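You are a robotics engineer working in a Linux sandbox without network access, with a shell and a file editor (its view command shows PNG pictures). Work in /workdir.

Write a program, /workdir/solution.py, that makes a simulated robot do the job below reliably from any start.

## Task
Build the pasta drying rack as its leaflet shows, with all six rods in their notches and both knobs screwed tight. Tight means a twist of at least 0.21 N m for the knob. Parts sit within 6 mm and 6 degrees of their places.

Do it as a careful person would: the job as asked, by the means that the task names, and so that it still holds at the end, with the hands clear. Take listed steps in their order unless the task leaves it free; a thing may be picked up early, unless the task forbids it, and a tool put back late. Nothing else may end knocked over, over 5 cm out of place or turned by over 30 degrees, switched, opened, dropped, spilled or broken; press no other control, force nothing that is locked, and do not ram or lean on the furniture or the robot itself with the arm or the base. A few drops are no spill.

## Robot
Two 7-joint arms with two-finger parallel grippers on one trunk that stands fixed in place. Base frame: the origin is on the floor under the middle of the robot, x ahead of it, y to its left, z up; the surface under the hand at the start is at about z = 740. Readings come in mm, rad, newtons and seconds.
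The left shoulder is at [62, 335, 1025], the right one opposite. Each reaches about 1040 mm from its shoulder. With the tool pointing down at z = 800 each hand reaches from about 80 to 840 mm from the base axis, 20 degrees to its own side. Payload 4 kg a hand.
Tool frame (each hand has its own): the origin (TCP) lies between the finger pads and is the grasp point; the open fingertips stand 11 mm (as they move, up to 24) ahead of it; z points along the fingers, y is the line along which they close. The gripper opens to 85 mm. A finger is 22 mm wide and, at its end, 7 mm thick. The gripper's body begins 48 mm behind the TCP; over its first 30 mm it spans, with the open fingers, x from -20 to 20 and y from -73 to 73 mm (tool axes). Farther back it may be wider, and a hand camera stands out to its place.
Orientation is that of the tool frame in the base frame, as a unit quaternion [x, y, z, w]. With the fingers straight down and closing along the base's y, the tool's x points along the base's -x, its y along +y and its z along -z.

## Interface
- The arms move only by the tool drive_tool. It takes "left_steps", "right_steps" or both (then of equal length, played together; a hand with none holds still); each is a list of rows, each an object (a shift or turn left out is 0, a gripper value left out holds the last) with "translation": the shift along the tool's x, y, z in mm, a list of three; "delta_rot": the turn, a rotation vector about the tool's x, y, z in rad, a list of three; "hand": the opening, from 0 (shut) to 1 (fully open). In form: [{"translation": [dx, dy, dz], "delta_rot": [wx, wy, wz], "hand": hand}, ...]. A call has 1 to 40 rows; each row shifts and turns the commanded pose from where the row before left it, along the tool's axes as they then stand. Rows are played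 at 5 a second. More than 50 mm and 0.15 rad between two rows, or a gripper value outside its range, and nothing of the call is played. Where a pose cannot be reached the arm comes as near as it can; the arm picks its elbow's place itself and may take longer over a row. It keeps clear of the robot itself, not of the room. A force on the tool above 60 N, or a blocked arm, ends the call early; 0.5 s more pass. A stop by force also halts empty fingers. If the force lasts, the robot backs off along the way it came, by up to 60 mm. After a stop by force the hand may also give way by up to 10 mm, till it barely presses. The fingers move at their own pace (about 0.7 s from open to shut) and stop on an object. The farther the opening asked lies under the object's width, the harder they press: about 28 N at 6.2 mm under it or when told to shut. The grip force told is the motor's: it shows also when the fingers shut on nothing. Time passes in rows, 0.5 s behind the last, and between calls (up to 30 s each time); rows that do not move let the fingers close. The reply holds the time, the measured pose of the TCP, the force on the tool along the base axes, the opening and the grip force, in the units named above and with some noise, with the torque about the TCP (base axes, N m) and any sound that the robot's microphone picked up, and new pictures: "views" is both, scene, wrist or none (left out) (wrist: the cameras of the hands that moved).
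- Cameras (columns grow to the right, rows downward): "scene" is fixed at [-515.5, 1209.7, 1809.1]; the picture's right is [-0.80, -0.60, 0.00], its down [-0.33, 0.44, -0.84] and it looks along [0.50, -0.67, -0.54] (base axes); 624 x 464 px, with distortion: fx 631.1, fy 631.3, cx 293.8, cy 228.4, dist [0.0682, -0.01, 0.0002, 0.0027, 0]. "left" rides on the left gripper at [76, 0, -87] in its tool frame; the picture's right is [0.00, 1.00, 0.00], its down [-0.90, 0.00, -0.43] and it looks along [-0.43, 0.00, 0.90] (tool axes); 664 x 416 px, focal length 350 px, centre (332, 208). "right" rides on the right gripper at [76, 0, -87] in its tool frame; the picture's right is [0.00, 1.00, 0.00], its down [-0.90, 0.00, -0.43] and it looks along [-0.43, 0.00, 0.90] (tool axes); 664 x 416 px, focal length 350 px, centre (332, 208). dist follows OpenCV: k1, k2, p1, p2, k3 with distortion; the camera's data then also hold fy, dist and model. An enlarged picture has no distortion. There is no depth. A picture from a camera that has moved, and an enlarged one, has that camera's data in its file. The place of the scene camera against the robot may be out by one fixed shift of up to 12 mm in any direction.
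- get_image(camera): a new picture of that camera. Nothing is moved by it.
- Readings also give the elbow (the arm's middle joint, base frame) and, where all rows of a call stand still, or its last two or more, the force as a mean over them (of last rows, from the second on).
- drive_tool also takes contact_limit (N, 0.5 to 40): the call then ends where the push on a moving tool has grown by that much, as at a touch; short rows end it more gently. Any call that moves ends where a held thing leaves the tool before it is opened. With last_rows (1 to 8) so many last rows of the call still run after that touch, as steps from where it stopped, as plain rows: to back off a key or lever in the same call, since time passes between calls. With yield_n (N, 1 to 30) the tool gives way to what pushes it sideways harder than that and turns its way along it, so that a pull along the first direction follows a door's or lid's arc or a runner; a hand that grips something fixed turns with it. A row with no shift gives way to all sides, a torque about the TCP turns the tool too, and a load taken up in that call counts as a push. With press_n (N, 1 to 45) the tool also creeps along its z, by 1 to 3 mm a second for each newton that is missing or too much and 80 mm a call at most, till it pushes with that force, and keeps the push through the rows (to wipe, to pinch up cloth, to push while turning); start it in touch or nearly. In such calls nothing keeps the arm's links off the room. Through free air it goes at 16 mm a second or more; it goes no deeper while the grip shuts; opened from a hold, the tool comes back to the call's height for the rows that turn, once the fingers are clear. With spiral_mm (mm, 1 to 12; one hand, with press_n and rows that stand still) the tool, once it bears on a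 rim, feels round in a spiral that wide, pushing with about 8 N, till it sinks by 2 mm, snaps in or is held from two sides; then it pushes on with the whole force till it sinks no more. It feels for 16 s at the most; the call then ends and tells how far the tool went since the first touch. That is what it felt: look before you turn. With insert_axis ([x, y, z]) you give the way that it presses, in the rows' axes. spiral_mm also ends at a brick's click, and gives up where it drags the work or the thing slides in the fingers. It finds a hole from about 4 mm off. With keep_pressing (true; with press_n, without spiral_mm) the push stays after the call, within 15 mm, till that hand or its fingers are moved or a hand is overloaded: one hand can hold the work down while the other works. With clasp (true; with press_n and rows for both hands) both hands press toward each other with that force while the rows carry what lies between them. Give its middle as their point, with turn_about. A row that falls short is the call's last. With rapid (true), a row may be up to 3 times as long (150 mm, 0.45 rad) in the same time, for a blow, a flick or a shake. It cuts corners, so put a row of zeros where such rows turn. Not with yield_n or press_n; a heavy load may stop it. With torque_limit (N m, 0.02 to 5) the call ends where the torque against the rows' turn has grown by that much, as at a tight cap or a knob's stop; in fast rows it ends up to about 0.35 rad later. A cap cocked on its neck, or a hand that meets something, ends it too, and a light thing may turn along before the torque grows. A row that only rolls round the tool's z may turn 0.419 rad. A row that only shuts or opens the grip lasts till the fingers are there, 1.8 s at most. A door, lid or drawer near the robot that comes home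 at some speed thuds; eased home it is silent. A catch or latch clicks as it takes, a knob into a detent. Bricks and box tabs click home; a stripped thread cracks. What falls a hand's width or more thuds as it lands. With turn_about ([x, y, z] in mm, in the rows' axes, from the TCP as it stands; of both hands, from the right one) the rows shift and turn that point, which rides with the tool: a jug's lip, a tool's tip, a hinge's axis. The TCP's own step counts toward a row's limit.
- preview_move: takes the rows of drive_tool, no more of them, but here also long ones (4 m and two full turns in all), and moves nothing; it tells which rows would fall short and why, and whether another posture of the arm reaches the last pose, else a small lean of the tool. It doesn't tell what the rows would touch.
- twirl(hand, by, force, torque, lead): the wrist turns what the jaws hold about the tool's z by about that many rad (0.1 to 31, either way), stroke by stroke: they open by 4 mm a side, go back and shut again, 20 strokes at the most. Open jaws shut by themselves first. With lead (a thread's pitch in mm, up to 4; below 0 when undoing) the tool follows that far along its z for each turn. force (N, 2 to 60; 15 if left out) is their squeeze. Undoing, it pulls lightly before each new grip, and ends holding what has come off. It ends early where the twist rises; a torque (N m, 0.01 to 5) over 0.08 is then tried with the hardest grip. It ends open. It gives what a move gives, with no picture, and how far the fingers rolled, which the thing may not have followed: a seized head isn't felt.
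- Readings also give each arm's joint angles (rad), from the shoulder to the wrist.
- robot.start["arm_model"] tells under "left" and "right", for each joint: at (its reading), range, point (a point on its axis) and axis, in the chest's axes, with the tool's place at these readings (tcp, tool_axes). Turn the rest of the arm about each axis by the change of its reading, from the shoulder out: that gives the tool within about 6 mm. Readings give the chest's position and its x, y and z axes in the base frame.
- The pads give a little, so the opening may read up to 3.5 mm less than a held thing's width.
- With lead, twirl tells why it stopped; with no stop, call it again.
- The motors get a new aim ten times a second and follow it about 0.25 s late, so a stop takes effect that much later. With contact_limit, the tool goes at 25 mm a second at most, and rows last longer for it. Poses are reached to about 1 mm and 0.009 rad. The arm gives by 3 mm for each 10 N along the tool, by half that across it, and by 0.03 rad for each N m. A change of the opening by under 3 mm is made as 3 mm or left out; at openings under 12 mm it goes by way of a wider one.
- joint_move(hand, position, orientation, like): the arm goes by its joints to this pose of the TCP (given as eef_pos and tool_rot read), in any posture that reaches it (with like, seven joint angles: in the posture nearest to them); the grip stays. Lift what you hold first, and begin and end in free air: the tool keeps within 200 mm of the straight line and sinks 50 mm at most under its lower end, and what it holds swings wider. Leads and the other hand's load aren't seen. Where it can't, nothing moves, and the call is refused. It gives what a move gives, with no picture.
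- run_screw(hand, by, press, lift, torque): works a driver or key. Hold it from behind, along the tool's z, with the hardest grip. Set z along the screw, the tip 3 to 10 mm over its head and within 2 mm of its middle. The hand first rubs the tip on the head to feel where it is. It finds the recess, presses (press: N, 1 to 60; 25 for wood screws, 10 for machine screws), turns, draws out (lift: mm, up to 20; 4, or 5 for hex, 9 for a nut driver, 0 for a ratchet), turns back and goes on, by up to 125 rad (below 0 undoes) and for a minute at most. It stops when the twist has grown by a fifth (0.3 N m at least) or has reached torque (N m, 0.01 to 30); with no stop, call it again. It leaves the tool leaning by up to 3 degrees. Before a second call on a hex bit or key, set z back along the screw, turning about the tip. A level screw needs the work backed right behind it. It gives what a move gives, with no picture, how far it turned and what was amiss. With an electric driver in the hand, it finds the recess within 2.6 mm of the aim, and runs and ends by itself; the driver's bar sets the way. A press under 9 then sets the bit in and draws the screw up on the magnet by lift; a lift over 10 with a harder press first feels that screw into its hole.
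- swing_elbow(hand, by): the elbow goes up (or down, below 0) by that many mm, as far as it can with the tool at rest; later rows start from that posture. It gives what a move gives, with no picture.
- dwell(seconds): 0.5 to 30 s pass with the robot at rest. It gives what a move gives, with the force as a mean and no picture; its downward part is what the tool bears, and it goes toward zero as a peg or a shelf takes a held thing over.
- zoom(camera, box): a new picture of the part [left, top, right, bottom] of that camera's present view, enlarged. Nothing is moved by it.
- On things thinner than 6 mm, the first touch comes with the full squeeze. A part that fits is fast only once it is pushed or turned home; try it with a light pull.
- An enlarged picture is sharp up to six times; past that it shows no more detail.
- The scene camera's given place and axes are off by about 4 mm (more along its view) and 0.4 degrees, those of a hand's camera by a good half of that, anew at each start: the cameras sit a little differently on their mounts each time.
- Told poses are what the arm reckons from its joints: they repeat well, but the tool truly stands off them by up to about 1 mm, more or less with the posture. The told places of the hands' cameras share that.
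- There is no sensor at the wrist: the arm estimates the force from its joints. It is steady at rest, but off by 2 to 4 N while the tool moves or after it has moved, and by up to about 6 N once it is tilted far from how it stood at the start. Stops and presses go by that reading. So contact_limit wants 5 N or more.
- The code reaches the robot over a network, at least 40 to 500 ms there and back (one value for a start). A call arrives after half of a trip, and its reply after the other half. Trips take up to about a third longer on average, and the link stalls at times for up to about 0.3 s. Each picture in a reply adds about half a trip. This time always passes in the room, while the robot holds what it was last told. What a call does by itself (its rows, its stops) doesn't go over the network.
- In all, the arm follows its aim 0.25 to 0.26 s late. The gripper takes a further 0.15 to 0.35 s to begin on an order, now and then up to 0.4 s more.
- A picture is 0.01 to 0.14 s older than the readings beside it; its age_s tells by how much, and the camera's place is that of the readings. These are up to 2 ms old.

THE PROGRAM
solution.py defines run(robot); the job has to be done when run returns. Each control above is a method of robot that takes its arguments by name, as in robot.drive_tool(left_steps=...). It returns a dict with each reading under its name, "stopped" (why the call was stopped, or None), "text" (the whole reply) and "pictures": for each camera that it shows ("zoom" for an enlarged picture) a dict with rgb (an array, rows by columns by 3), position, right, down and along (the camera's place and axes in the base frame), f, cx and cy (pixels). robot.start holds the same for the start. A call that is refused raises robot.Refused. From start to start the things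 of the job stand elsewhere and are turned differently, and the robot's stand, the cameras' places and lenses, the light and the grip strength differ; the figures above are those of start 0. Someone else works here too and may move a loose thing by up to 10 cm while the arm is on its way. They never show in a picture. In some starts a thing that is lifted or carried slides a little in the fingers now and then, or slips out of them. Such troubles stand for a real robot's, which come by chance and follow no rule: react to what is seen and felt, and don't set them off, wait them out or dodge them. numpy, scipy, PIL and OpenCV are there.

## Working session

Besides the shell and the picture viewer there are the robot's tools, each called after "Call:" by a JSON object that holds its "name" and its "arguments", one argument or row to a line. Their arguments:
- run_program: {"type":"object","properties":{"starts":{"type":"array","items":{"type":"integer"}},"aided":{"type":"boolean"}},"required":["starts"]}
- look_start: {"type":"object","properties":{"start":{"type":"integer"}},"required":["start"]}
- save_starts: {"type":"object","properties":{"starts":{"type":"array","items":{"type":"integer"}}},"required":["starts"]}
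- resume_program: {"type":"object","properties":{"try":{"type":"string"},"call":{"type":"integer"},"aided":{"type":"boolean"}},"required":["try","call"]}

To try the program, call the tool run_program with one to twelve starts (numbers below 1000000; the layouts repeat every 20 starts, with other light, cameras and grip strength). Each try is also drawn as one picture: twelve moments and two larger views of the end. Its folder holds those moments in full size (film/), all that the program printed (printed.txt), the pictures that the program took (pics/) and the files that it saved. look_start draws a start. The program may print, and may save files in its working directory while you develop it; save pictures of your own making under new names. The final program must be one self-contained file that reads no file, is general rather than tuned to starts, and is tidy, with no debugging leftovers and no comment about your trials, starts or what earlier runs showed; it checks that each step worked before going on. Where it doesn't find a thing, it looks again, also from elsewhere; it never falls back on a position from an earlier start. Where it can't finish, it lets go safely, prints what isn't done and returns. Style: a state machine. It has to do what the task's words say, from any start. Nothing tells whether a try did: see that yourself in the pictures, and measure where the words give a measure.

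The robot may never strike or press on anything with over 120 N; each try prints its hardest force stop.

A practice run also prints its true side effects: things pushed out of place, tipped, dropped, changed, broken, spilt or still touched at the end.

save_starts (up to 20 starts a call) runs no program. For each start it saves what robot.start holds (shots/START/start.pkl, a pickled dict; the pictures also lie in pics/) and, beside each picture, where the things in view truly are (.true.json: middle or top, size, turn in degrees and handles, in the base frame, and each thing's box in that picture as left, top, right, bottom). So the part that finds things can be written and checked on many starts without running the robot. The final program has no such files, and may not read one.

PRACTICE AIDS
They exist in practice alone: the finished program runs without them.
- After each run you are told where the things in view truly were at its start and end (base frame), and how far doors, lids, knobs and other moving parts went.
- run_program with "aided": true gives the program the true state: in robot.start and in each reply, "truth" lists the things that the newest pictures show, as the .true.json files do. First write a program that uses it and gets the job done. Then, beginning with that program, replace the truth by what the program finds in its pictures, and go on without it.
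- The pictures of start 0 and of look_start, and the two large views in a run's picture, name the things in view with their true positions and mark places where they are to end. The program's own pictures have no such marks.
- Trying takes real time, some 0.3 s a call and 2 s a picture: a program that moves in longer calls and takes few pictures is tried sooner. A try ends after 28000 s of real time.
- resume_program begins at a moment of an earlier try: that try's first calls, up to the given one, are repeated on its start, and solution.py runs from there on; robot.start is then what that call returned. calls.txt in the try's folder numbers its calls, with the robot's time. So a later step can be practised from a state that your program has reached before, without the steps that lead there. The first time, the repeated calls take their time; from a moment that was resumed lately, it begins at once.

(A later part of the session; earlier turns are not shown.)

```bash
cd /workdir && cat dev/p3_arm.py dev/p4_parts.py
```

```text
# ----------------------------------------------------------------------------
# Arms: postures, clearances and moves
# ----------------------------------------------------------------------------

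class Trouble(Exception):
    """A step did not go as planned."""


class Lost(Trouble):
    """A thing is not where it was last seen or held."""


class Blocked(Trouble):
    """There is no clear way to a pose."""


def about(axis, angles):
    """Rotation matrices about one axis for an array of angles."""
    return Rotation.from_rotvec(np.multiply.outer(angles, axis)).as_matrix()


class Kinematics:
    """A seven-joint arm, taken as shoulder, elbow and wrist."""

    SWIVELS = np.radians(np.arange(-70, 71, 10))

    def __init__(self, model, chest):
        points, axes = apply(chest, model["point"]), np.array(model["axis"]) @ chest[:3, :3].T
        tool = chest @ frame(np.array(model["tool_axes"]).T, model["tcp"])
        for j in reversed(range(7)):
            back = shift(*points[j]) @ twist(np.r_[0, 0, 0, -axes[j] * model["at"][j]]) @ shift(*-points[j])
            points[j + 1:], axes[j + 1:] = apply(back, points[j + 1:]), axes[j + 1:] @ back[:3, :3].T
            tool = back @ tool
        self.points, self.axes, self.home = points, unit(axes), tool
        self.signs = np.sign(axes[:, 1] + axes[:, 2])
        self.low, self.high = np.array(model["range"]).T
        self.shoulder = np.r_[points[0, :2], points[1, 2]]
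        self.upper, self.fore, self.wrist = np.diff([points[1, 2], points[3, 2], points[5, 2], tool[2, 3]])

    def forward(self, joints):
        """The elbow, the wrist and the tool's pose at these joint angles."""
        pose, places = np.eye(4), []
        for point, rot in zip(self.points, Rotation.from_rotvec(self.axes * joints[:, None]).as_matrix()):
            places.append(apply(pose, point))
            pose = pose @ frame(rot, point - rot @ point)
        return places[3], places[5], pose @ self.home

    def solve(self, tool):
        """For each swivel of the elbow: joint angles, the elbow's place, and a strain (infinite if out of reach)."""
        count = len(self.SWIVELS)
        line = tool[:3, 3] - self.wrist * tool[:3, 2] - self.shoulder
        span, line = norm(line), unit(line)
        if not 260 < span < self.upper + self.fore - 9:
            return np.zeros((count, 7)), np.zeros((count, 3)), np.full(count, np.inf)
        lean = np.arccos((self.upper ** 2 + span ** 2 - self.fore ** 2) / (2 * self.upper * span))
        out = about(line, self.SWIVELS) @ unit(UP - line * line[2])
        upper = np.cos(lean) * line + np.sin(lean) * out
        fore = unit(span * line - self.upper * upper)
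        hinge = unit(np.cross(upper, fore))
        first = np.stack([np.cross(hinge, upper), hinge, upper], -1)
        second = np.stack([np.cross(hinge, fore), hinge, fore], -1)
        last = second.transpose(0, 2, 1) @ tool[:3, :3] @ self.home[:3, :3].T
        bend = np.arccos((upper * fore).sum(1))
        joints = np.c_[self.euler(first), bend, self.euler(last)] * self.signs
        room = np.minimum(joints - self.low, self.high - joints)
        strain = (np.maximum(0.55 - room, 0) ** 2).sum(1) * 8 + 0.8 * self.SWIVELS ** 2
        strain += 8 * np.maximum(0.5 - joints[:, 5], 0) ** 2 + 8 * np.maximum(0.3 - joints[:, 1], 0) ** 2
        strain += 0.1 * joints[:, 4] ** 2
        return joints, self.shoulder + self.upper * upper, np.where(room.min(1) > 0.07, strain, np.inf)

    def runs_straight(self, start, end):
        """Does the tool keep near the straight line while the joints turn evenly from one posture to the other?"""
        path = np.array([self.forward(joints)[2][:3, 3] for joints in np.linspace(start, end, 9)])
        bow = norm(path[:, None] - np.linspace(path[0], path[-1], 30)).min(1).max()
        sag = min(path[0, 2], path[-1, 2]) - path[:, 2].min()
        return bow < 70 and sag < 20 and np.abs(end - start).max() < 1.6

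    @staticmethod
    def is_regular(joints):
        """Are shoulder, elbow and wrist all bent, so that a pose of the tool tells the posture?"""
        return np.abs(joints[[1, 3, 5]]).min() > 0.13

    @staticmethod
    def euler(rot):
        return np.c_[np.arctan2(rot[:, 1, 2], rot[:, 0, 2]), np.arccos(np.clip(rot[:, 2, 2], -1, 1)),
                     np.arctan2(rot[:, 2, 1], -rot[:, 2, 0])]


def lattice(xs, ys, zs, radius):
    return [(x, y, z, radius) for x in xs for y in ys for z in zs]


@functools.cache
def hand_balls(width):
    """The gripper at this opening as balls (x, y, z, radius) in the tool's frame."""
    half, tip = width / 2, fingertip(width)
    knuckle = np.interp(width, (0, 85), (44, 60))
    balls = lattice((-7.5, 0, 7.5), (-half - 3.5, half + 3.5), tip - np.array([3.5, 10, 17, 24]), 3.5)
    balls += lattice((-4, 4), (-half - 10, half + 10), tip - np.array([8.5, 15, 23]), 3.5)
    balls += lattice((-6, 6), (-half - 8, half + 8), (tip - 32, tip - 42), 7)
    balls += lattice((-6, 6), (-(half + knuckle + 8) / 2, (half + knuckle + 8) / 2), (tip - 54,), 12)
    balls += lattice((-5, 5), (-knuckle, -24, 0, 24, knuckle), (-63, -78), 15)
    balls += lattice((0,), (0,), (-108, -135), 40) + lattice((0,), (0,), (-170, -210, -250), 44)
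    balls += [(81, 0, -97, 21), (52, 0, -110, 12)] + lattice((68,), (-28, 0, 28), (-165,), 22)
    return np.array(balls)


@functools.cache
def part_balls(shape):
    """A part as a row of balls along its longest side, in its own frame."""
    radius = (shape.extent * (1 - shape.axis)).max()
    steps = np.linspace(-1, 1, 15) * (shape.extent.max() - radius)
    return np.c_[np.outer(steps, shape.axis), np.full(15, radius)]


def placed(pose, balls):
    return np.c_[apply(pose, balls[:, :3]), balls[:, 3]]


def link_balls(shoulder, elbow, wrist):
    steps = np.linspace(0, 1, 7)[1:, None]
    centres = np.vstack([shoulder + steps * (elbow - shoulder), elbow + steps * (wrist - elbow)])
    return np.c_[centres, np.repeat([62.0, 54.0], 6)]


class Hand:
    """One arm with its gripper and camera."""

    def __init__(self, robot, side):
        self.robot, self.side = robot, side
        start = robot.start
        chest = frame(np.array(start["chest axes"]).T, start["chest position"])
        self.arm = Kinematics(start["arm_model"][side], chest)
        self.load, self.load_width = None, 0.0
        self.read(start)
        picture = start["pictures"][side]
        axes = Rotation.from_matrix(np.c_[picture["right"], picture["down"], picture["along"]]).as_matrix()
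        self.mount = inv(self.tool) @ frame(axes, picture["position"])
        self.focal, self.size = picture["f"], np.array(picture["rgb"].shape[1::-1])

    def read(self, reply):
        side = self.side
        self.tool = frame(Rotation.from_quat(reply[side + "_tool_rot"]).as_matrix(), reply[side + "_eef_pos"])
        self.joints = np.array(reply[side + "_joint angles"])
        self.width, self.squeeze = reply[side + "_grip_width"], reply[side + "_finger_force"]
        self.force = np.array(reply.get(side + "_mean force", reply[side + "_contact_force"]))
        self.stopped, self.text = reply["stopped"], reply["text"]
        self.still = False
        if self.load and self.width < self.load_width - 5:
            name, self.load = self.load.kind.name, None
            raise Lost(f"the {name} slipped out of the {side} hand")

    def play(self, rows, **options):
        """Play rows; a stop is expected only of a move with a limit."""
        for first in range(0, len(rows), 40):
            self.read(self.robot.drive_tool(**{self.side + "_steps": rows[first:first + 40]}, **options))
            if self.stopped and not options:
                raise Trouble(f"the {self.side} arm was stopped: {self.stopped}")
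            if self.stopped:
                break

    def drive(self, goal, pace=30.0, **options):
        """Move the tool along a straight line, at pace mm a row."""
        six = untwist(inv(self.tool) @ goal)
        count = int(max(1, np.ceil(norm(six[:3]) / pace), np.ceil(norm(six[3:]) / 0.1)))
        rows = [{"translation": (about(-six[3:], k / count) @ six[:3] / count).tolist(),
                 "delta_rot": (six[3:] / count).tolist()} for k in range(count)]
        self.play(rows, **options)

    def nudge(self, offset, pace=30.0, **options):
        """Shift the tool by an offset of the base frame."""
        self.drive(shift(*offset) @ self.tool, pace, **options)

    def rest(self):
        if not self.still:
            self.read(self.robot.dwell(seconds=0.5))
            self.still = True

    def descend(self, goal, points, way=UP, tolerance=0.3):
        """Come onto a pose against the given way until these points of the tool stand in line with their places.

        Each leg corrects the one before; as all run the same way, the joints' friction does not turn round.
        """
        for heights in ((12, 6, 0), (9, 6, 3, 0), (9, 6, 3, 0)):
            for height in heights:
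                self.drive(shift(*height * way) @ goal, 15)
            if norm(np.cross(apply(self.tool, points) - apply(goal, points), way)).max() < tolerance:
                break
            tolerance *= 1.5

    def grip(self, width):
        if abs(width - self.width) > 0.5 or width == 0:
            self.play([{"hand": float(np.clip(width / 85, 0, 1))}])

    def jump(self, goal, joints):
        """Go to the pose by the joints."""
        self.read(self.robot.joint_move(hand=self.side, position=goal[:3, 3].tolist(), like=joints.tolist(),
                                        orientation=Rotation.from_matrix(goal[:3, :3]).as_quat().tolist()))
        if self.stopped:
            raise Trouble(f"the {self.side} arm was stopped: {self.stopped}")

    def stride(self, joints, goal=None, splits=4):
        """Turn the joints evenly to a posture, in legs so short that the arm has no reason to take another way."""
        if splits == 0 or self.arm.runs_straight(self.joints, joints):
            try:
                return self.jump(self.arm.forward(joints)[2] if goal is None else goal, joints)
            except self.robot.Refused:
                if splits == 0:
                    raise
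        middles = [self.joints + share * (joints - self.joints) for share in (0.5, 0.6, 0.4, 0.7, 0.3, 0.8, 0.2)]
        self.stride(max(middles, key=self.arm.is_regular), None, splits - 1)
        self.stride(joints, goal, splits - 1)

    def feel_in(self):
        """Let what bears on a rim feel its way down into the hole."""
        self.play([{}], press_n=10, spiral_mm=4, insert_axis=(-self.tool[2, :3]).tolist())

    def twirl(self, by, torque, lead):
        """Turn what the fingers hold, stroke by stroke; did the twist rise to the torque?"""
        self.read(self.robot.twirl(hand=self.side, by=by, force=15, torque=torque, lead=lead))
        if self.stopped and "torque" not in self.stopped:
            raise Trouble(f"the {self.side} hand was stopped in turning: {self.stopped}")
        return bool(self.stopped)

    def look(self, points=None, margin=12.0):
        """A picture, enlarged to frame the given points as far as they are in sight."""
        self.rest()
        camera = self.tool @ self.mount
        if points is not None:
            local = apply(inv(camera), points)
            local = local[local[:, 2] > 30]
            pixels = np.clip(self.size / 2 + self.focal * local[:, :2] / local[:, 2:], 0, self.size)
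            border = margin * self.focal / local[:, 2:]
            if len(local):
                lo, hi = (pixels - border).min(0), (pixels + border).max(0)
                size = self.size * np.clip(((np.minimum(hi, self.size) - np.maximum(lo, 0)) / self.size).max(), 0.25, 1)
                corner = np.clip((lo + hi - size) / 2, 0, self.size - size)
                if size[0] < 0.9 * self.size[0]:
                    box = np.rint(np.r_[corner, corner + size]).astype(int).tolist()
                    picture = self.robot.zoom(camera=self.side, box=box)["pictures"]["zoom"]
                    return View(picture, camera, self.tool, self.width, self.load)
        picture = self.robot.get_image(camera=self.side)["pictures"][self.side]
        return View(picture, camera, self.tool, self.width, self.load)

    def viewpoint(self, target, reach, yaw, lean=0.0, bearing=0.0, row=0.45):
        """The tool's pose that shows the target at this height in the picture, from a camera that stands
        off the vertical by lean degrees toward the bearing."""
        own = self.mount[:3, :3] @ unit([0, (row - 0.5) * self.size[1], self.focal])
        rot = (turn("z", bearing) @ turn("y", lean) @ turn("z", yaw - bearing)
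               @ turn("y", 180 - np.degrees(np.arctan2(own[0], own[2]))))
        return shift(*target) @ rot @ shift(*-(self.mount[:3, 3] + reach * own))


def calibrate(hand, views, shape, pose, deviation):
    """Correct the camera's mount from views of one thing from several sides; gives the thing's pose."""
    first_mount, first_pose = hand.mount, pose
    prior = np.r_[spread((2.5, 2.5, 5.0), 0.3), deviation] ** -2.0
    for stage in range(4):
        normal, count = np.diag(prior), 0
        right = -prior * np.r_[untwist(inv(first_mount) @ hand.mount), untwist(inv(first_pose) @ pose)]
        for view in views:
            view.camera = view.tool @ hand.mount
            fit = Fit([view], shape, pose, spread(3.0, 1.0) if stage < 2 else spread(1.0, 0.4))
            if fit.support < 0.5:
                continue
            count += 1
            to_own = inv(pose) @ view.camera
            rot, lever = to_own[:3, :3], np.cross(np.eye(3), to_own[:3, 3])
            jacobian = np.c_[-np.block([[rot, lever @ rot], [np.zeros((3, 3)), rot]]), np.eye(6)]
            weight = np.linalg.inv(np.linalg.inv(fit.information + 1e-6 * np.eye(6)) + np.diag(spread(0.3, 0.1) ** 2))
            normal += jacobian.T @ weight @ jacobian
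            right += jacobian.T @ weight @ untwist(inv(pose) @ fit.pose)
        if count < max(2, len(views) - 1):
            hand.mount = first_mount
            raise Lost(f"the {shape.name} is not where it was")
        step = np.linalg.solve(normal, right)
        hand.mount, pose = hand.mount @ twist(step[:6]), pose @ twist(step[6:])
    return pose


# ----------------------------------------------------------------------------
# The parts: how they are held, how they rest and where they belong
# ----------------------------------------------------------------------------

TABLE_Z = 740.0
NEAREST_TABLE = 200.0
TRAY_Z = 750.0
BASE_HEIGHT = 54.0
FINGER_HALF_WIDTH = 11.0
KNOB_FLATS = 29.8
KNOB_OPENING = 45.0
CRADLE_X = np.arange(-141.0, 45.0, 37.0)


@dataclass(eq=False)
class Grasp:
    """The tool's pose in a part's frame, the pads' distance when shut and open, and how little it is liked."""
    tool: np.ndarray
    width: float
    opening: float
    cost: float
    seats: bool


def pinch(tip, approach, across, width, cost, play=11.0, seats=True):
    tool = frame(np.c_[np.cross(across, approach), across, approach], tip - fingertip(width) * approach)
    return Grasp(tool, width, width + play, cost, seats)


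def bar_grasps(shape, faces, tilts, toes, middle=0.0, best_tilt=0.0, play=11.0):
    """Grasps across a bar from these faces, leaning along it, with the fingertips short of the far face by a toe."""
    along, half = shape.axis, np.rint(shape.extent)
    grasps = []
    for toe, face, tilt, flip in itertools.product(toes, faces, tilts, (1, -1)):
        cos, sin = np.cos(np.radians(tilt)), np.sin(np.radians(tilt))
        approach, across = -cos * face - sin * along, flip * np.cross(along, face)
        camera_high = best_tilt and np.cross(across, approach) @ along > 0
        tip = middle * along + face * (toe - half @ abs(face) + FINGER_HALF_WIDTH * abs(sin))
        cost = abs(tilt - best_tilt) / 12 + (2.0 if camera_high else 0.0) + (toe - toes[0]) / 2
        grasps.append(pinch(tip, approach, across, 2 * half @ abs(across), cost, play))
    return grasps


def knob_grasps():
    """Grasps on the lobes, from the head to screw it on and from all round to turn it over; and on its faces."""
    grasps = []
    for phase, tilt in itertools.product(np.arange(22.5, 360, 45), range(-165, 181, 15)):
        rot = (turn("z", phase) @ turn("y", tilt))[:3, :3]
        depth = 7.0 if tilt == 0 else 6.0 if abs(tilt) % 90 == 0 else 3.0
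        grasps.append(pinch(3 * UP - depth * rot[:, 2], -rot[:, 2], rot[:, 1], KNOB_FLATS,
                            min(abs(tilt), 45) / 15, seats=tilt == 0))
    for (x, y), flip in itertools.product(circle(1.0), (1, -1)):
        grasps.append(pinch(-6 * np.array([x, y, 0]), -np.array([x, y, 0]), flip * UP, 20.0, 3.0, seats=False))
    return grasps


@dataclass(eq=False)
class Kind:
    """A sort of part. Heights are over its seat."""
    name: str
    shape: Shape
    grasps: list
    twins: list  # turns after which it fits its place as before
    rests: list  # its poses on a level top
    nose: list  # its points that go in first
    sights: list  # offsets of the tool (x, y, up) from which its place shows past it
    hover: float  # the height at which it passes over everything
    entry: float  # the height from which it may touch the rim
    home: float  # the height below which it is in, and may be let go
    stop: float = -2.0  # the height down to which it is driven
    pace: float = 2.5  # the mm a row at which it is driven there
    play: tuple = (0.8, 0.7)  # the steps along the tool's x and y by which its way in is sought


def resting(shape, *turns):
    return [shift(z=-np.round(apply(rot, shape.corners)[:, 2].min())) @ rot for rot in turns]


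HALF_TURNS = [LEVEL, turn("z", 180)]
POSTS = Kind("post", POST, bar_grasps(POST, (X, -X, Y, -Y), range(0, 56, 5), (3, 7), middle=-42.0, best_tilt=40.0),
             twins=HALF_TURNS, rests=resting(POST, turn("x", 90), turn("y", 90)),
             nose=[(0, 0, -112)], sights=[(0, 25, 0), (0, 0, -12)], hover=61.0, entry=36.0, home=25.0)
ARMS = Kind("notched arm", ARM, bar_grasps(ARM, (UP, -UP, X, -X), range(-45, 46, 15), (3, 7)),
            twins=[LEVEL], rests=resting(ARM, *[turn("y", roll) for roll in (0, 90, -90, 180)], turn("x", 90)),
            nose=[(0, -10, -11), (0, 10, -11)], sights=[(-25, 36, 0), (-25, -36, -8)], hover=62.0, entry=29.0,
            home=21.0)
RODS = Kind("rod", ROD, bar_grasps(ROD, (Y,), range(-30, 31, 10), (-4.5, 1.2)),
            twins=[LEVEL, turn("y", 180)], rests=resting(ROD, turn("x", 90)),
            nose=[(0, 0, -110), (0, 0, 110)], sights=[(-75, 0, 0), (55, 0, -30)], hover=70.0, entry=17.0,
            home=4.5, play=(2.6, 1.3))
KEEPERS = Kind("keeper strip", KEEPER, bar_grasps(KEEPER, (UP,), range(-30, 31, 10), (-3, 1.2, 3), play=6.5),
               twins=HALF_TURNS, rests=resting(KEEPER, LEVEL),
               nose=[(0, -10, -5), (0, 10, -5)], sights=[(-25, 36, 0), (-25, -36, -10)], hover=42.0, entry=7.0,
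               home=4.5)
KNOBS = Kind("knob", KNOB, knob_grasps(),
             twins=[turn("z", yaw) for yaw in range(0, 360, 45)],
             rests=resting(KNOB, LEVEL, *[turn("y", 90) @ turn("z", phase) for phase in np.arange(22.5, 360, 45)]),
             nose=[(0, 0, -10)], sights=[(-35, 25, 0), (-35, -25, -14)], hover=36.0, entry=12.0,
             home=9.0, stop=2.0, pace=1.0)
KINDS = (POSTS, ARMS, RODS, KEEPERS, KNOBS)


@dataclass(eq=False)
class Part:
    """A part, where it was last seen, the (hand, grasp) pairs that failed on it there, and whether it was seen well."""
    kind: Kind
    pose: np.ndarray
    failed: tuple = ()
    sure: bool = True

    @property
    def body(self):
        return self.kind.shape, self.pose

    @property
    def corners(self):
        return apply(self.pose, self.kind.shape.corners)

    def normalise(self):
        """Of the poses that look alike, take the one whose own top is uppermost."""
        up = self.pose[2, :3]
        if self.kind is RODS:
            self.pose = self.pose @ turn("z", heading(up) - 90)
        elif self.kind is KEEPERS and up[2] < 0:
            self.pose = self.pose @ turn("y", 180)


@dataclass
class Tray:
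    """One of the blue boards that the parts come on."""
    pose: np.ndarray
    fence: Shape

    def covers(self, points, margin=0.0):
        return (np.abs(apply(inv(self.pose), points)[:, :2]) < BOARD.extent[:2] + margin).all(1)

    def line_up(self, parts):
        """The rim's parallel edges are easily mistaken for each other; rods in their cradles settle its place."""
        rods = [apply(inv(self.pose), part.pose[:3, 3]) for part in parts if part.kind is RODS]
        misses = [min(x - CRADLE_X, key=abs) for x, y, z in rods if abs(y) < 20 and z < 25]
        if self.fence is CRADLES and len(misses) > 2:
            self.pose = self.pose @ shift(np.median(misses))


@dataclass(eq=False)
class Slot:
    """A place in the rack, in the base's frame. Places of one step may be filled in any order."""
    step: int
    kind: Kind
    pose: np.ndarray
    end: int = 0
    part: Part = None
    tight: bool = False

    @property
    def done(self):
        return bool(self.part) and (self.tight or self.kind is not KNOBS)


def on_table(base):
    """The base's pose, set flat on the table."""
    return shift(*base[:2, 3], TABLE_Z + BASE_HEIGHT) @ turn("z", heading(base[:3, 0]))


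def rack_slots():
    """The leaflet's steps. The rods go in from the middle outward, which keeps the loose arms balanced."""
    slots = []
    for step, kind, height in ((0, POSTS, 76), (1, ARMS, 155), (5, KEEPERS, 171), (6, KNOBS, 186)):
        slots += [Slot(step, kind, turn("z", 180 * end) @ shift(-SOCKET_X, 0, height), end) for end in (0, 1)]
    for y in NOTCH_Y:
        slots.append(Slot(2 + int(abs(y) // 34), RODS, shift(0, y, 160) @ turn("z", 90) @ turn("x", 90)))
    return sorted(slots, key=lambda slot: slot.step)
```

```bash
cd /workdir && cat dev/p6_find.py
```

```text
# ----------------------------------------------------------------------------
# Finding things on the table
# ----------------------------------------------------------------------------

SURE, SEEN, LIKELY = 0.66, 0.55, 0.45  # shares of a shape's edges that pictures bear out
IN_SIGHT = 150.0  # the length of edge that tells whether a bar is there


def ramp(values, low, high):
    return np.clip((values - low) / (high - low), 0, 1)


class Plane:
    """Pictures laid flat on a level plane: for each cell its edge, how light it is and what colour it has."""

    CELL = 2.0
    XS, YS = np.arange(150, 860, CELL), np.arange(-520, 800, CELL)

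    def __init__(self, views, z, screens=()):
        points = np.stack(np.broadcast_arrays(self.XS, self.YS[:, None], z), -1)
        layers = sum(self.lay_flat(view, points, screens) for view in views)
        layers /= np.maximum(layers[..., :1], 1)
        left, top, width, height = cv2.boundingRect((layers[..., 0] > 0).astype(np.uint8))
        self.layers = layers[top:top + height + 1, left:left + width + 1]
        self.corner = np.array([self.XS[left], self.YS[top]])
        self.z = z

    @staticmethod
    def lay_flat(view, points, screens):
        coarse = points[1::3, 1::3]
        seen = view.sees(coarse.reshape(-1, 3), screens).reshape(coarse.shape[:2]).astype(np.uint8)
        seen = cv2.resize(cv2.erode(seen, np.ones((2, 2))), points.shape[1::-1], interpolation=cv2.INTER_NEAREST) > 0
        pixels = np.clip(view.project(points)[0], -9, 9999)
        colour = np.log(view.sample(view.smooth, pixels) - 12)
        gx, gy = (cv2.Sobel(colour, -1, *order) / 8 for order in ((1, 0), (0, 1)))
        power = (gx ** 2 + gy ** 2).sum(-1) + 0.07 ** 2
        warmth, light = cv2.split(view.sample(view.tones, pixels))
        layers = [seen, (gx ** 2 - gy ** 2).sum(-1) / power, 2 * (gx * gy).sum(-1) / power,
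                  ramp(warmth, -0.42, -0.25), ramp(-warmth, 0.48, 0.62) * ramp(light, -0.9, -0.5), light]
        return np.stack(layers, -1).astype(np.float32) * seen[..., None]

    def sweep(self, yaws, scores, count, apart):
        """The best (score, pose) of some score maps over all places and yaws, lying well apart."""
        found = []
        for yaw in yaws:
            rot = turn("z", -yaw)[:2, :2]
            corners = np.array([(0, 0), (1, 0), (0, 1), (1, 1)]) * self.layers.shape[1::-1] @ rot.T
            size = np.ceil(np.ptp(corners, axis=0)).astype(int)
            layers = [cv2.warpAffine(self.layers[..., k:k + 3], np.c_[rot, -corners.min(0)], size) for k in (0, 3)]
            score = scores(Layers(*cv2.split(layers[0]), *cv2.split(layers[1]), yaw))
            rows, columns = np.nonzero((score >= cv2.dilate(score, np.ones((7, 25)))) & (score > 0.1))
            for k in np.argsort(-score[rows, columns])[:count]:
                x, y = self.corner + self.CELL * ((columns[k], rows[k]) + corners.min(0)) @ rot
                found.append((score[rows[k], columns[k]], shift(x, y, self.z) @ turn("z", yaw)))
        return distinct(found, apart)[:count]


def distinct(found, apart):
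    """The best of scored poses, leaving out those within apart = (along, across, degrees) of a better one."""
    kept, inverses = [], np.empty((0, 4, 4))
    for score, pose in sorted(found, key=lambda each: -each[0]):
        offsets = np.abs(inverses @ pose)
        turns = np.degrees(np.arctan2(offsets[:, 1, 0], offsets[:, 0, 0]))
        if not (np.c_[offsets[:, :2, 3], turns] <= apart).all(1).any():
            kept.append((score, pose))
            inverses = np.r_[inverses, [inv(pose)]]
    return kept


class Layers:
    """A plane's maps, turned so that a yaw runs along their rows. What no picture shows counts as undecided."""

    def __init__(self, seen, cos, sin, wood, blue, light, yaw):
        edge = cos * np.float32(np.cos(np.radians(2 * yaw))) + sin * np.float32(np.sin(np.radians(2 * yaw)))
        unseen = 1 - seen
        self.along = cv2.dilate(np.maximum(-edge, 0), np.ones((2, 1))) + 0.25 * unseen
        self.across = cv2.dilate(np.maximum(edge, 0), np.ones((1, 2))) + 0.25 * unseen
        self.seen, self.wood, self.blue, self.light = seen, wood + 0.5 * unseen, blue + 0.3 * unseen, light

    @staticmethod
    def mean(layer, length, width, *offsets):
        """The mean over a rectangle round each cell, or one map for each offset (mm) of the rectangle."""
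        mean = cv2.blur(layer, [2 * int(side / Plane.CELL / 2) + 1 for side in (length, width)])
        return [np.roll(mean, (round(-y / Plane.CELL), round(-x / Plane.CELL)), (0, 1)) for x, y in offsets] or mean

    def outline(self, length, width, slack=0):
        """How well the sides and ends of a rectangle show."""
        sides = self.mean(self.along, 0.85 * length, 0, (0, width / 2), (0, -width / 2))
        across = cv2.dilate(self.across, np.ones((1, int(2 * slack / Plane.CELL) + 1)))
        ends = self.mean(across, 0, 0.8 * width, (length / 2, 0), (-length / 2, 0))
        return np.sqrt(np.abs(sides[0] * sides[1])) * (0.4 + 0.3 * (ends[0] + ends[1]))

    def base(self):
        return self.outline(280, 170, 2) * self.mean(self.wood, 270, 160)

    def board(self):
        return self.outline(330, 260, 2) * ramp(self.mean(self.blue, 320, 250), 0.05, 0.35)

    def bar(self):
        return np.max([self.outline(222, width, 8) * self.mean(self.wood, 200, width - 5) ** 2
                       for width in (12, 20, 24, 28, 36)], 0)

    def leaflet(self):
        """Its lower edge runs across the rows, with the table before it and at both ends."""
        front, sheet = self.mean(self.wood, 12, 400, (-9, 0), (9, 0))
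        ends = self.mean(self.wood, 12, 30, (9, 228), (9, -228))
        table = self.mean(self.wood, 40, 60, (-25, 0))[0]
        board = self.mean(self.blue, 40, 400, (25, 0))[0]
        return np.maximum(front - sheet, 0) * (1 + ends[0] + ends[1]) / 3 * table * (1 - board)

    def knob(self):
        """A grey spot on the table, darker or less like wood than what is round it."""
        light, wood, blue = (self.mean(layer, 20, 20) for layer in (self.light, self.wood, self.blue))
        darker = np.tanh(3 * (self.mean(self.light, 6, 6, *circle(25, 12)) - light))
        contrast = np.maximum(darker, 0.8 * (self.mean(self.wood, 6, 6, *circle(25, 12)) - wood)).mean(0)
        table = ramp(self.mean(self.wood + self.blue, 80, 80), 0.2, 0.55)
        return contrast * table * (1 - wood) * (1 - 0.5 * blue) * self.mean(self.seen, 24, 24) ** 2


def best_fit(views, shape, guesses, deviation, screens):
    """The best of the fits from these guesses, of which the likeliest are fitted a second time."""
    fits = sorted((Fit(views, shape, guess, deviation, screens) for guess in guesses), key=Fit.gain)
    return max((Fit(views, shape, fit.pose, deviation / 2, screens) for fit in fits[-3:]), key=Fit.gain)


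def level_fit(views, shape, guess, screens):
    """The fit of a thing that stands flat on the table."""
    return best_fit(views, shape, [guess], spread((4, 4, 1.5), (0.2, 0.2, 1.5)), screens)


def find_boards(views):
    places = Plane(views, TRAY_Z).sweep(np.arange(-21, 22, 1.5), Layers.board, 2, (250, 200, 90))
    fits = [level_fit(views, BOARD, pose, ()) for _, pose in places]
    return [Tray(fit.pose, CRADLES if fit.pose[1, 3] < 50 else RIM) for fit in fits if fit.support > 0.4]


def find_leaflet(views):
    places = Plane(views, TABLE_Z).sweep(np.arange(-36, 37, 1.5), Layers.leaflet, 6, (60, 300, 90))
    return next((pose @ turn("z", -90) @ turn("x", -29) for _, pose in places if pose[0, 3] > 520), None)


def find_base(views, guesses, cargo, screens):
    """The base's fit, near one of the guesses or anywhere else; cargo is what stands on it, in its frame."""
    places = Plane(views, TABLE_Z + 18, screens).sweep(np.arange(0, 180, 1.5), Layers.base, 4, (40, 40, 15))
    fits = [level_fit(views, BASE, guess, screens + [(shape, guess @ pose) for shape, pose in cargo])
            for guess in guesses + [pose @ shift(z=36) for _, pose in places]]
    return max(fits, key=Fit.merit, default=None)


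def bar_places(views, z, screens):
    """Where some bar seems to lie with its top at about this height, likeliest first: the top's middle, x along it."""
    found = []
    for view in views:
        found += Plane([view], z, screens).sweep(range(0, 180, 2), Layers.bar, 14, (70, 12, 12))
    return [pose for _, pose in distinct(found, (25, 10, 6))]


@functools.cache
def lying(kind):
    """A bar's ways to lie with its top in the origin and its length along x."""
    ways = [turn("z", flip - heading(rest[:3, :3] @ kind.shape.axis)) @ shift(z=-2 * rest[2, 3]) @ rest
            for rest in kind.rests for flip in (0, 180) if rest[2, 3] < 20]
    return ways[:1] if kind in (RODS, KEEPERS) else ways


def fit_bar(views, kind, guesses, along, across, degrees, screens):
    """The best fit from these guesses, with deviations along and across the bar and of its direction."""
    axis = kind.shape.axis
    deviation = spread(np.where(axis, along, across), np.where(axis, 6.0, degrees))
    return best_fit(views, kind.shape, guesses, deviation, screens)


def levelled(views, fit, screens):
    """A bar's roll shows poorly, and one that lies mostly lies on a side: prefer such a fit if it is about as good."""
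    shape, up = fit.shape, fit.pose[2, :3]
    if shape is ROD or abs(up @ shape.axis) > 0.5:
        return fit
    sides = np.eye(3)[shape.axis == 0]
    roll = np.radians((heading(sides @ up) + 45) % 90 - 45)
    guess = fit.pose @ twist(np.r_[0, 0, 0, roll * np.cross(*sides)])
    level = best_fit(views, shape, [guess], spread(3.5, 1.0 - 0.3 * shape.axis), screens)
    return level if level.gain() > 0.85 * fit.gain() else fit


def refit(views, part, screens):
    """Fit a part anew, also as it might be mistaken: a bar end for end, rolled over or shifted along."""
    if part.kind is KNOBS:
        guesses = [part.pose @ turn("z", phase) for phase in (-15, 0, 15)]
        return best_fit(views, KNOB, guesses, spread(2.5, (5, 5, 6)), screens)
    turns = [frame((inv(lying(part.kind)[0]) @ way)[:3, :3]) for way in lying(part.kind)]
    guesses = [part.pose @ shift(*slide * part.kind.shape.axis) @ rot for slide in (-11, 0, 11) for rot in turns]
    return levelled(views, fit_bar(views, part.kind, guesses, 4.0, 3.0, 1.2, screens), screens)


def confirm(views, part, screens):
    """Fit a part that should lie within a few millimetres of where it is thought to be."""
    if part.kind is KNOBS:
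        return refit(views, part, screens)
    return levelled(views, best_fit(views, part.kind.shape, [part.pose], spread(2.5, 1.3), screens), screens)


def likeness(views, kind, fit, screens):
    """How well a fitted bar shows in wide pictures: by its edges, and by being of its own sort of wood all over."""
    offsets = np.diag(kind.shape.extent * (1 - kind.shape.axis)) / 2
    points = apply(fit.pose, (part_balls(kind.shape)[:, None, :3] + np.r_[offsets, -offsets]).reshape(-1, 3))
    tones = np.vstack([view.sample(view.tones, view.project(points[:, None])[0])[view.sees(points, screens), 0]
                       for view in views])
    if len(tones) < len(points) / 2:
        return 0.0
    pale = ramp(np.median(tones @ (2, 1)), -0.65, -0.1)
    wood = ramp(tones[:, 0], -0.42, -0.28).mean()
    return fit.merit() * wood * min(1.0, 0.4 + 1.2 * (1 - pale if kind is ARMS else pale))


def overlap(points, bodies):
    """Do many of these points lie in one of the bodies?"""
    return any((Clutter([body]).gaps(np.c_[points, np.zeros(len(points))]) < 5).mean() > 0.4 for body in bodies)


def select(scored, wanted, bodies, least):
    """Of scored parts the best that take up no other thing's room, and no more of a kind than are wanted."""
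    parts = []
    for score, part in sorted(scored, key=lambda each: -each[0]):
        core = apply(part.pose, part_balls(part.kind.shape)[:, :3])
        if (score > least and part.kind in lacking(wanted, parts)
                and not overlap(core, bodies + [other.body for other in parts])):
            parts.append(part)
    return parts


def lacking(wanted, parts):
    """The wanted kinds (one entry for each part) that are left when these parts are counted."""
    return list((Counter(wanted) - Counter(part.kind for part in parts)).elements())


def find_bars(views, wanted, z, tilt, screens, rivals):
    """Bars of the wanted kinds at about this height and up to about this tilt, or better ones of the scored rivals."""
    line = np.linspace(-100, 100, 9)[:, None] * X - 7 * UP
    scored = list(rivals)
    for place in bar_places(views, z, screens)[:12 + 2 * len(wanted)]:
        sure = select(scored, wanted, screens, SURE)
        if not overlap(apply(place, line), screens + [part.body for part in sure]):
            for kind in dict.fromkeys(lacking(wanted, sure)):
                fit = fit_bar(views, kind, [place @ way for way in lying(kind)], 8.0, 3.5 + tilt, tilt, screens)
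                scored.append((likeness(views, kind, fit, screens), Part(kind, fit.pose)))
    parts = select(scored, wanted, screens, LIKELY)
    for part in parts:
        part.pose = refit(views, part, screens + [other.body for other in parts if other is not part]).pose
    return parts


def dark_ball(views, middle, reach, screens=()):
    """Where within reach of this point the pictures best show a knob's dark outline, and how well."""
    steps = np.linspace(-reach, reach, 23)
    points = middle + np.stack(np.meshgrid(steps, steps, steps), -1).reshape(-1, len(steps), 3)
    scores = []
    for view in views:
        if not view.sees(middle + 14 * np.r_[np.eye(3), -np.eye(3)[:2]], screens).all():
            continue
        pixels, depth = view.project(points)
        zoom, corner = 2 * depth.mean() / view.focal, view.project(middle)[0]
        patch = cv2.warpAffine(view.smooth[..., 0], np.c_[zoom * np.eye(2), 130 - zoom * corner], (260, 260),
                               borderMode=cv2.BORDER_REPLICATE)
        slope = np.dstack([cv2.Sobel(np.log(cv2.blur(patch, (2, 2))), -1, *order) for order in ((1, 0), (0, 1))])
        rim = 0
        for ray in np.array(circle(1.0)):
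            stretch = cv2.line(np.zeros((75, 75), np.uint8), *np.rint(37 + np.outer((28, 36), ray)).astype(int), 1)
            rim += cv2.dilate(np.tanh(np.maximum(slope @ ray, 0) * max(0.75, 0.6 * zoom)) ** 2, stretch, borderValue=0)
        scores.append(view.sample(cv2.blur(rim / 24, (5, 5)), 130 + zoom * (pixels - corner)))
    if not scores:
        return 0.0, middle
    score = np.mean(scores, 0) * (1 - 0.05 * (norm(points - middle) / reach) ** 2)
    return score.max(), points.reshape(-1, 3)[np.argmax(score)]


def find_knobs(views, z, screens):
    """What may be knobs at about this height, scored; how they lie takes a closer look."""
    scored = []
    for spot, place in Plane(views, z, screens).sweep([0], Layers.knob, 8, (25, 25, 90)):
        outline, middle = dark_ball(views, place[:3, 3], 16, screens)
        if middle[0] > NEAREST_TABLE + 10:
            scored.append((np.sqrt(spot * outline), Part(KNOBS, shift(*middle), sure=False)))
    return scored


def fit_knob(views, middle, screens):
    """The fit of a knob that lies any way round near this point."""
    for reach in (28, 8):
        middle = dark_ball(views, middle, reach)[1]
    turns = [turn("z", yaw) @ turn("y", tilt) @ turn("z", phase) for tilt in range(0, 181, 30) for phase in (0, 22.5)
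             for yaw in np.linspace(0, 360, max(1, round(12 * np.sin(np.radians(tilt)))), endpoint=False)]
    return best_fit(views, KNOB, [shift(*middle) @ rot for rot in turns], spread(1.8, (9, 9, 7)), screens)


class Finder:
    """Looks over the table and tells the workplace what lies where."""

    TARGETS = {"right": [(510, -290), (390, -140)],
               "left": [(620, 130), (430, 120), (390, 350), (390, 560), (560, 480)]}
    CALIBRATION_SIGHTS = ((0, 300, (180,)), (90, 240, (90, 135)), (180, 300, (180, 0)), (270, 240, (270, 225)))

    def __init__(self, place):
        self.place = place
        self.uncalibrated = list(place.hands)
        self.surveys = 0
        self.phantoms = []

    def survey(self):
        place = self.place
        sights = self.overview()
        views = [view for _, view in sights]
        self.find_rack(views)
        for hand in list(self.uncalibrated):
            self.calibrate(hand, [view for owner, view in sights if owner is hand])
        for hand, view in sights:
            view.camera = view.tool @ hand.mount
        self.find_parts(views)
        self.find_trays(views)

    def overview(self):
        """Wide pictures of the whole table, (hand, view); each time from somewhat other places."""
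        place, sights = self.place, []
        aside = np.array([*circle(35, 5)[2 * self.surveys % 5], 0]) * (self.surveys > 0)
        self.surveys += 1
        for hand in reversed(place.hands):
            targets = [((*target, TRAY_Z) + aside, 450) for target in self.TARGETS[hand.side]]
            if hand.side == "left" and place.built:
                targets += [(apply(place.base, (x, 0, 150)), 330) for x in (-70, 70)]
            for target, reach in targets:
                if place.visit(hand, place.vantages(hand, target, reach, (165, 180, 195), (0, 10, 20), (180,))):
                    sights.append((hand, hand.look()))
        return sights

    def find_rack(self, views):
        place = self.place
        leaflet = find_leaflet(views)
        place.leaflet = place.leaflet if leaflet is None else leaflet
        if place.leaflet is None:
            raise Lost("the leaflet is not in sight")
        cargo = [(part.kind.shape, inv(place.base) @ part.pose) for part in place.built]
        fit = find_base(views, [] if place.base is None else [on_table(place.base)], cargo, [(LEAFLET, place.leaflet)])
        if not fit or fit.support < 0.4:
            raise Lost("the base is not in sight")
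        place.base = on_table(fit.pose if place.base is None else nearest_twin(fit.pose, HALF_TURNS, place.base))
        place.settle()

    def calibrate(self, hand, wide_views):
        """Learn how the camera sits on the hand from the wide pictures that show the base and from closer ones."""
        place = self.place
        fits = [Fit([view], BASE, place.base, spread(3.0, 1.0)) for view in wide_views]
        views = [view for view, fit in zip(wide_views, fits) if fit.support > SEEN and fit.length > 700]
        middle = place.base[:3, 3] - 15 * UP
        own_side = (heading(hand.arm.shoulder - middle),)
        for yaw, reach, bearings in self.CALIBRATION_SIGHTS:
            yaws = (yaw - 20, yaw, yaw + 20)
            options = (place.vantages(hand, middle, reach, yaws, (15, 30), bearings)
                       or place.vantages(hand, middle, reach + 40, yaws, (20, 40), own_side))
            if place.visit(hand, options):
                views.append(hand.look())
        place.base = on_table(calibrate(hand, views, BASE, place.base, spread((5, 5, 1), (0.15, 0.15, 3))))
        self.uncalibrated.remove(hand)

    def find_trays(self, views):
        known = {tray.fence: tray for tray in self.place.trays}
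        for tray in find_boards(views):
            if tray.fence not in known or gap(tray.pose, known[tray.fence].pose)[0] > 10:
                known[tray.fence] = tray
                tray.line_up(self.place.loose)
        self.place.trays = list(known.values())

    def find_parts(self, views):
        """Find again the parts that lie where they did or in their seats, then search for the others."""
        place = self.place
        for slot in place.slots:
            if slot.part and slot.kind is not KNOBS and not place.bears(slot):
                fit = confirm(views, slot.part, place.screens(slot.part))
                if fit.length > IN_SIGHT and fit.support < LIKELY:
                    slot.part = None
        wanted = [slot.kind for slot in place.slots if not slot.part]
        seated = [Part(slot.kind, place.seat(slot), sure=False) for slot in place.open_slots()]
        scored = [self.recognise(views, part) for part in place.loose + seated if part.kind is not KNOBS]
        scored += [(1.0, Part(KNOBS, part.pose, part.failed, sure=False)) for part in place.loose if part.kind is KNOBS]
        place.loose = select(scored, wanted, [], SURE)
        for z, tilt in ((TRAY_Z + 19, 1.5), (TRAY_Z + 30, 6.0), (place.base[2, 3] + 175, 5.0), (TRAY_Z + 55, 9.0)):
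            if bars := [kind for kind in lacking(wanted, place.loose) if kind is not KNOBS]:
                place.loose += filter(place.holds_up, find_bars(views, bars, z, tilt, place.screens(), scored))
        for z in (TRAY_Z + 10, place.base[2, 3] + 185):
            if knobs := [kind for kind in lacking(wanted, place.loose) if kind is KNOBS]:
                scored = [(score * 0.8 ** sum(norm(part.pose[:3, 3] - each) < 25 for each in self.phantoms), part)
                          for score, part in find_knobs(views, z, place.screens()) if place.holds_up(part)]
                place.loose += select(scored, knobs, place.screens(), LIKELY)

    def recognise(self, views, part):
        """How well wide pictures show a bar where it is thought to be, and the bar as they show it."""
        screens = self.place.screens(part)
        fit = confirm(views, part, screens)
        return likeness(views, part.kind, fit, screens), Part(part.kind, fit.pose, part.failed, part.sure)

    def close_views(self, points, reach, screens=()):
        """Up to three enlarged pictures of the points from well different sides, past the screens."""
        place, middle = self.place, points.mean(0)
        hand = place.hands[int(middle[1] < -100)]

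        def eye(vantage):
            return (vantage[1] @ hand.mount)[:3, 3]

        def effort(vantage):
            return vantage[0] + norm(vantage[2] - hand.joints)

        options = place.vantages(hand, middle, reach, range(60, 301, 40), (15, 35), range(0, 360, 45))
        options = [option for option in options
                   if not any(hidden(shape, pose, eye(option), middle[None] + 20 * UP)[0] for shape, pose in screens)]
        views = []
        while len(views) < 3 and place.visit(hand, sorted(options, key=effort)):
            views.append(hand.look(points))
            options = [each for each in options if angle(views[-1].camera[:3, 3] - middle, eye(each) - middle) > 32]
        return views

    def inspect(self, part):
        """Take a close look at a part; is it there?"""
        screens, middle = self.place.screens(part), part.pose[:3, 3]
        if part.kind is KNOBS:
            fit = fit_knob(self.close_views(middle + 32 * np.r_[np.eye(3), -np.eye(3)], 220, screens), middle, screens)
        else:
            fit = refit(self.close_views(part.corners, 280, screens), part, screens)
        if fit.merit() < SEEN:
            self.phantoms.append(middle)
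            return False
        part.pose, part.sure = fit.pose, True
        part.normalise()
        return True
```

```bash
cd /workdir && cat dev/sv.py dev/t36.py dev/t37.py; ls runs | tail -15; cat dev/build.sh
```

```text
import glob,time,os
os.makedirs('/tmp/sv%d'%os.getpid(),exist_ok=True); os.chdir('/tmp/sv%d'%os.getpid())
for f in sorted(glob.glob('/workdir/dev/p[1-7]_*.py'))+['/workdir/dev/'+x for x in('devhooks.py','jobhooks.py','dbg.py')]: exec(open(f).read())
os.chdir('/workdir'); print=_bi.print
sys.path.insert(0,'dev'); from mont import mont
def R(key): return sorted(glob.glob('runs/'+key))[-1]
def survey_data(r,k=1):
    D=pickle.load(open(f'{r}/survey{k}.pkl','rb')); V=[]
    for n,c in D['views']: v=loadview(r,n); v.camera=c; V.append(v)
    return D,V
def tpose(t):
    c=shift(*t['centre'])@turn('z',t['yaw']); n=t['name']
    return {'post':(POST,c@turn('x',90)),'notched arm':(ARM,c),'rod':(ROD,c@turn('z',90)@turn('x',90)),'keeper strip':(KEEPER,c),'knob':(KNOB,c),'rack base':(BASE,c@shift(z=27)),'rod board':(BOARD,c@turn('z',90)@shift(z=-3)),'post board':(BOARD,c@turn('z',90)@shift(z=-3))}.get(n)
exec(open('dev/sv.py').read())
r=R('024*104')
for f in ('s0815_approach.pkl','s0868_survey.pkl'):
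    J=_restore(open(r+'/'+f,'rb').read(),None); W=J.place; L,Rr=W.hands
    print(f,'right',Rr.joints,show(Rr.tool),'left',L.joints,'wall',W.room.boxes[2], 'shoulders',L.arm.shoulder,Rr.arm.shoulder)
    print('low',Rr.arm.low,'high',Rr.arm.high)
    goal=np.r_[REST['right'],np.clip(Rr.joints[6],-1.6,1.6)]
    print('ends',W.gaps(Rr,[Rr.joints,goal]))
    for d in W.detours(Rr,Rr.joints):
        p1=np.linspace(Rr.joints,d,8); p2=np.linspace(d,goal,16)
        print(d,Rr.arm.forward(d)[2][:3,3].round(),W.gaps(Rr,p1).round(),W.gaps(Rr,p2).round())
    try: print(W.route(Rr,goal))
    except Blocked as e: print(e)
exec(open('dev/sv.py').read())
r=R('024*103')
S=sorted(glob.glob(r+'/s0[67]*_*.pkl'))
for f in S[:22]:
    J=_restore(open(f,'rb').read(),None); W=J.place; P=J.plan
    if P.part.kind is not KEEPERS or P.part not in W.loose: continue
    g=P.pick.grasp; own=hand_balls(g.opening); fingers=own[:,3]<8
    tool=P.part.pose@g.tool
    b=placed(tool,own); gp=W.clutter(P.part).gaps(b)
    floor=W.ground(b[:,:3],4.0)
    print(f[-20:],show(P.part.pose),'cost %.1f tipz %.1f'%(g.cost,apply(g.tool,(0,0,fingertip(g.width)))[2]),'finger gap %.2f'%gp[fingers].min(),own[fingers][np.argmin(gp[fingers])].round(1),'body %.1f'%gp[~fingers].min(),'floor %.1f'%(b[:,2]-b[:,3]-floor).min())
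023_start78
023_start80
023_start86
024_start101
024_start102
024_start103
024_start104
024_start105
024_start107
024_start88
024_start90
024_start92
024_start93
024_start96
024_start99
#!/bin/bash
# build.sh [exp file]: dev build with hooks; no argument: dev build of the job; "final": clean build
cd /workdir
if [ "$1" = final ]; then cat dev/p[0-9]_*.py > solution.py
elif [ -n "$1" ]; then cat dev/p[0-4]_*.py dev/devhooks.py $1 > solution.py
else cat dev/p[0-9]_*.py dev/devhooks.py dev/jobhooks.py > solution.py; fi
python3 -m py_compile solution.py
```

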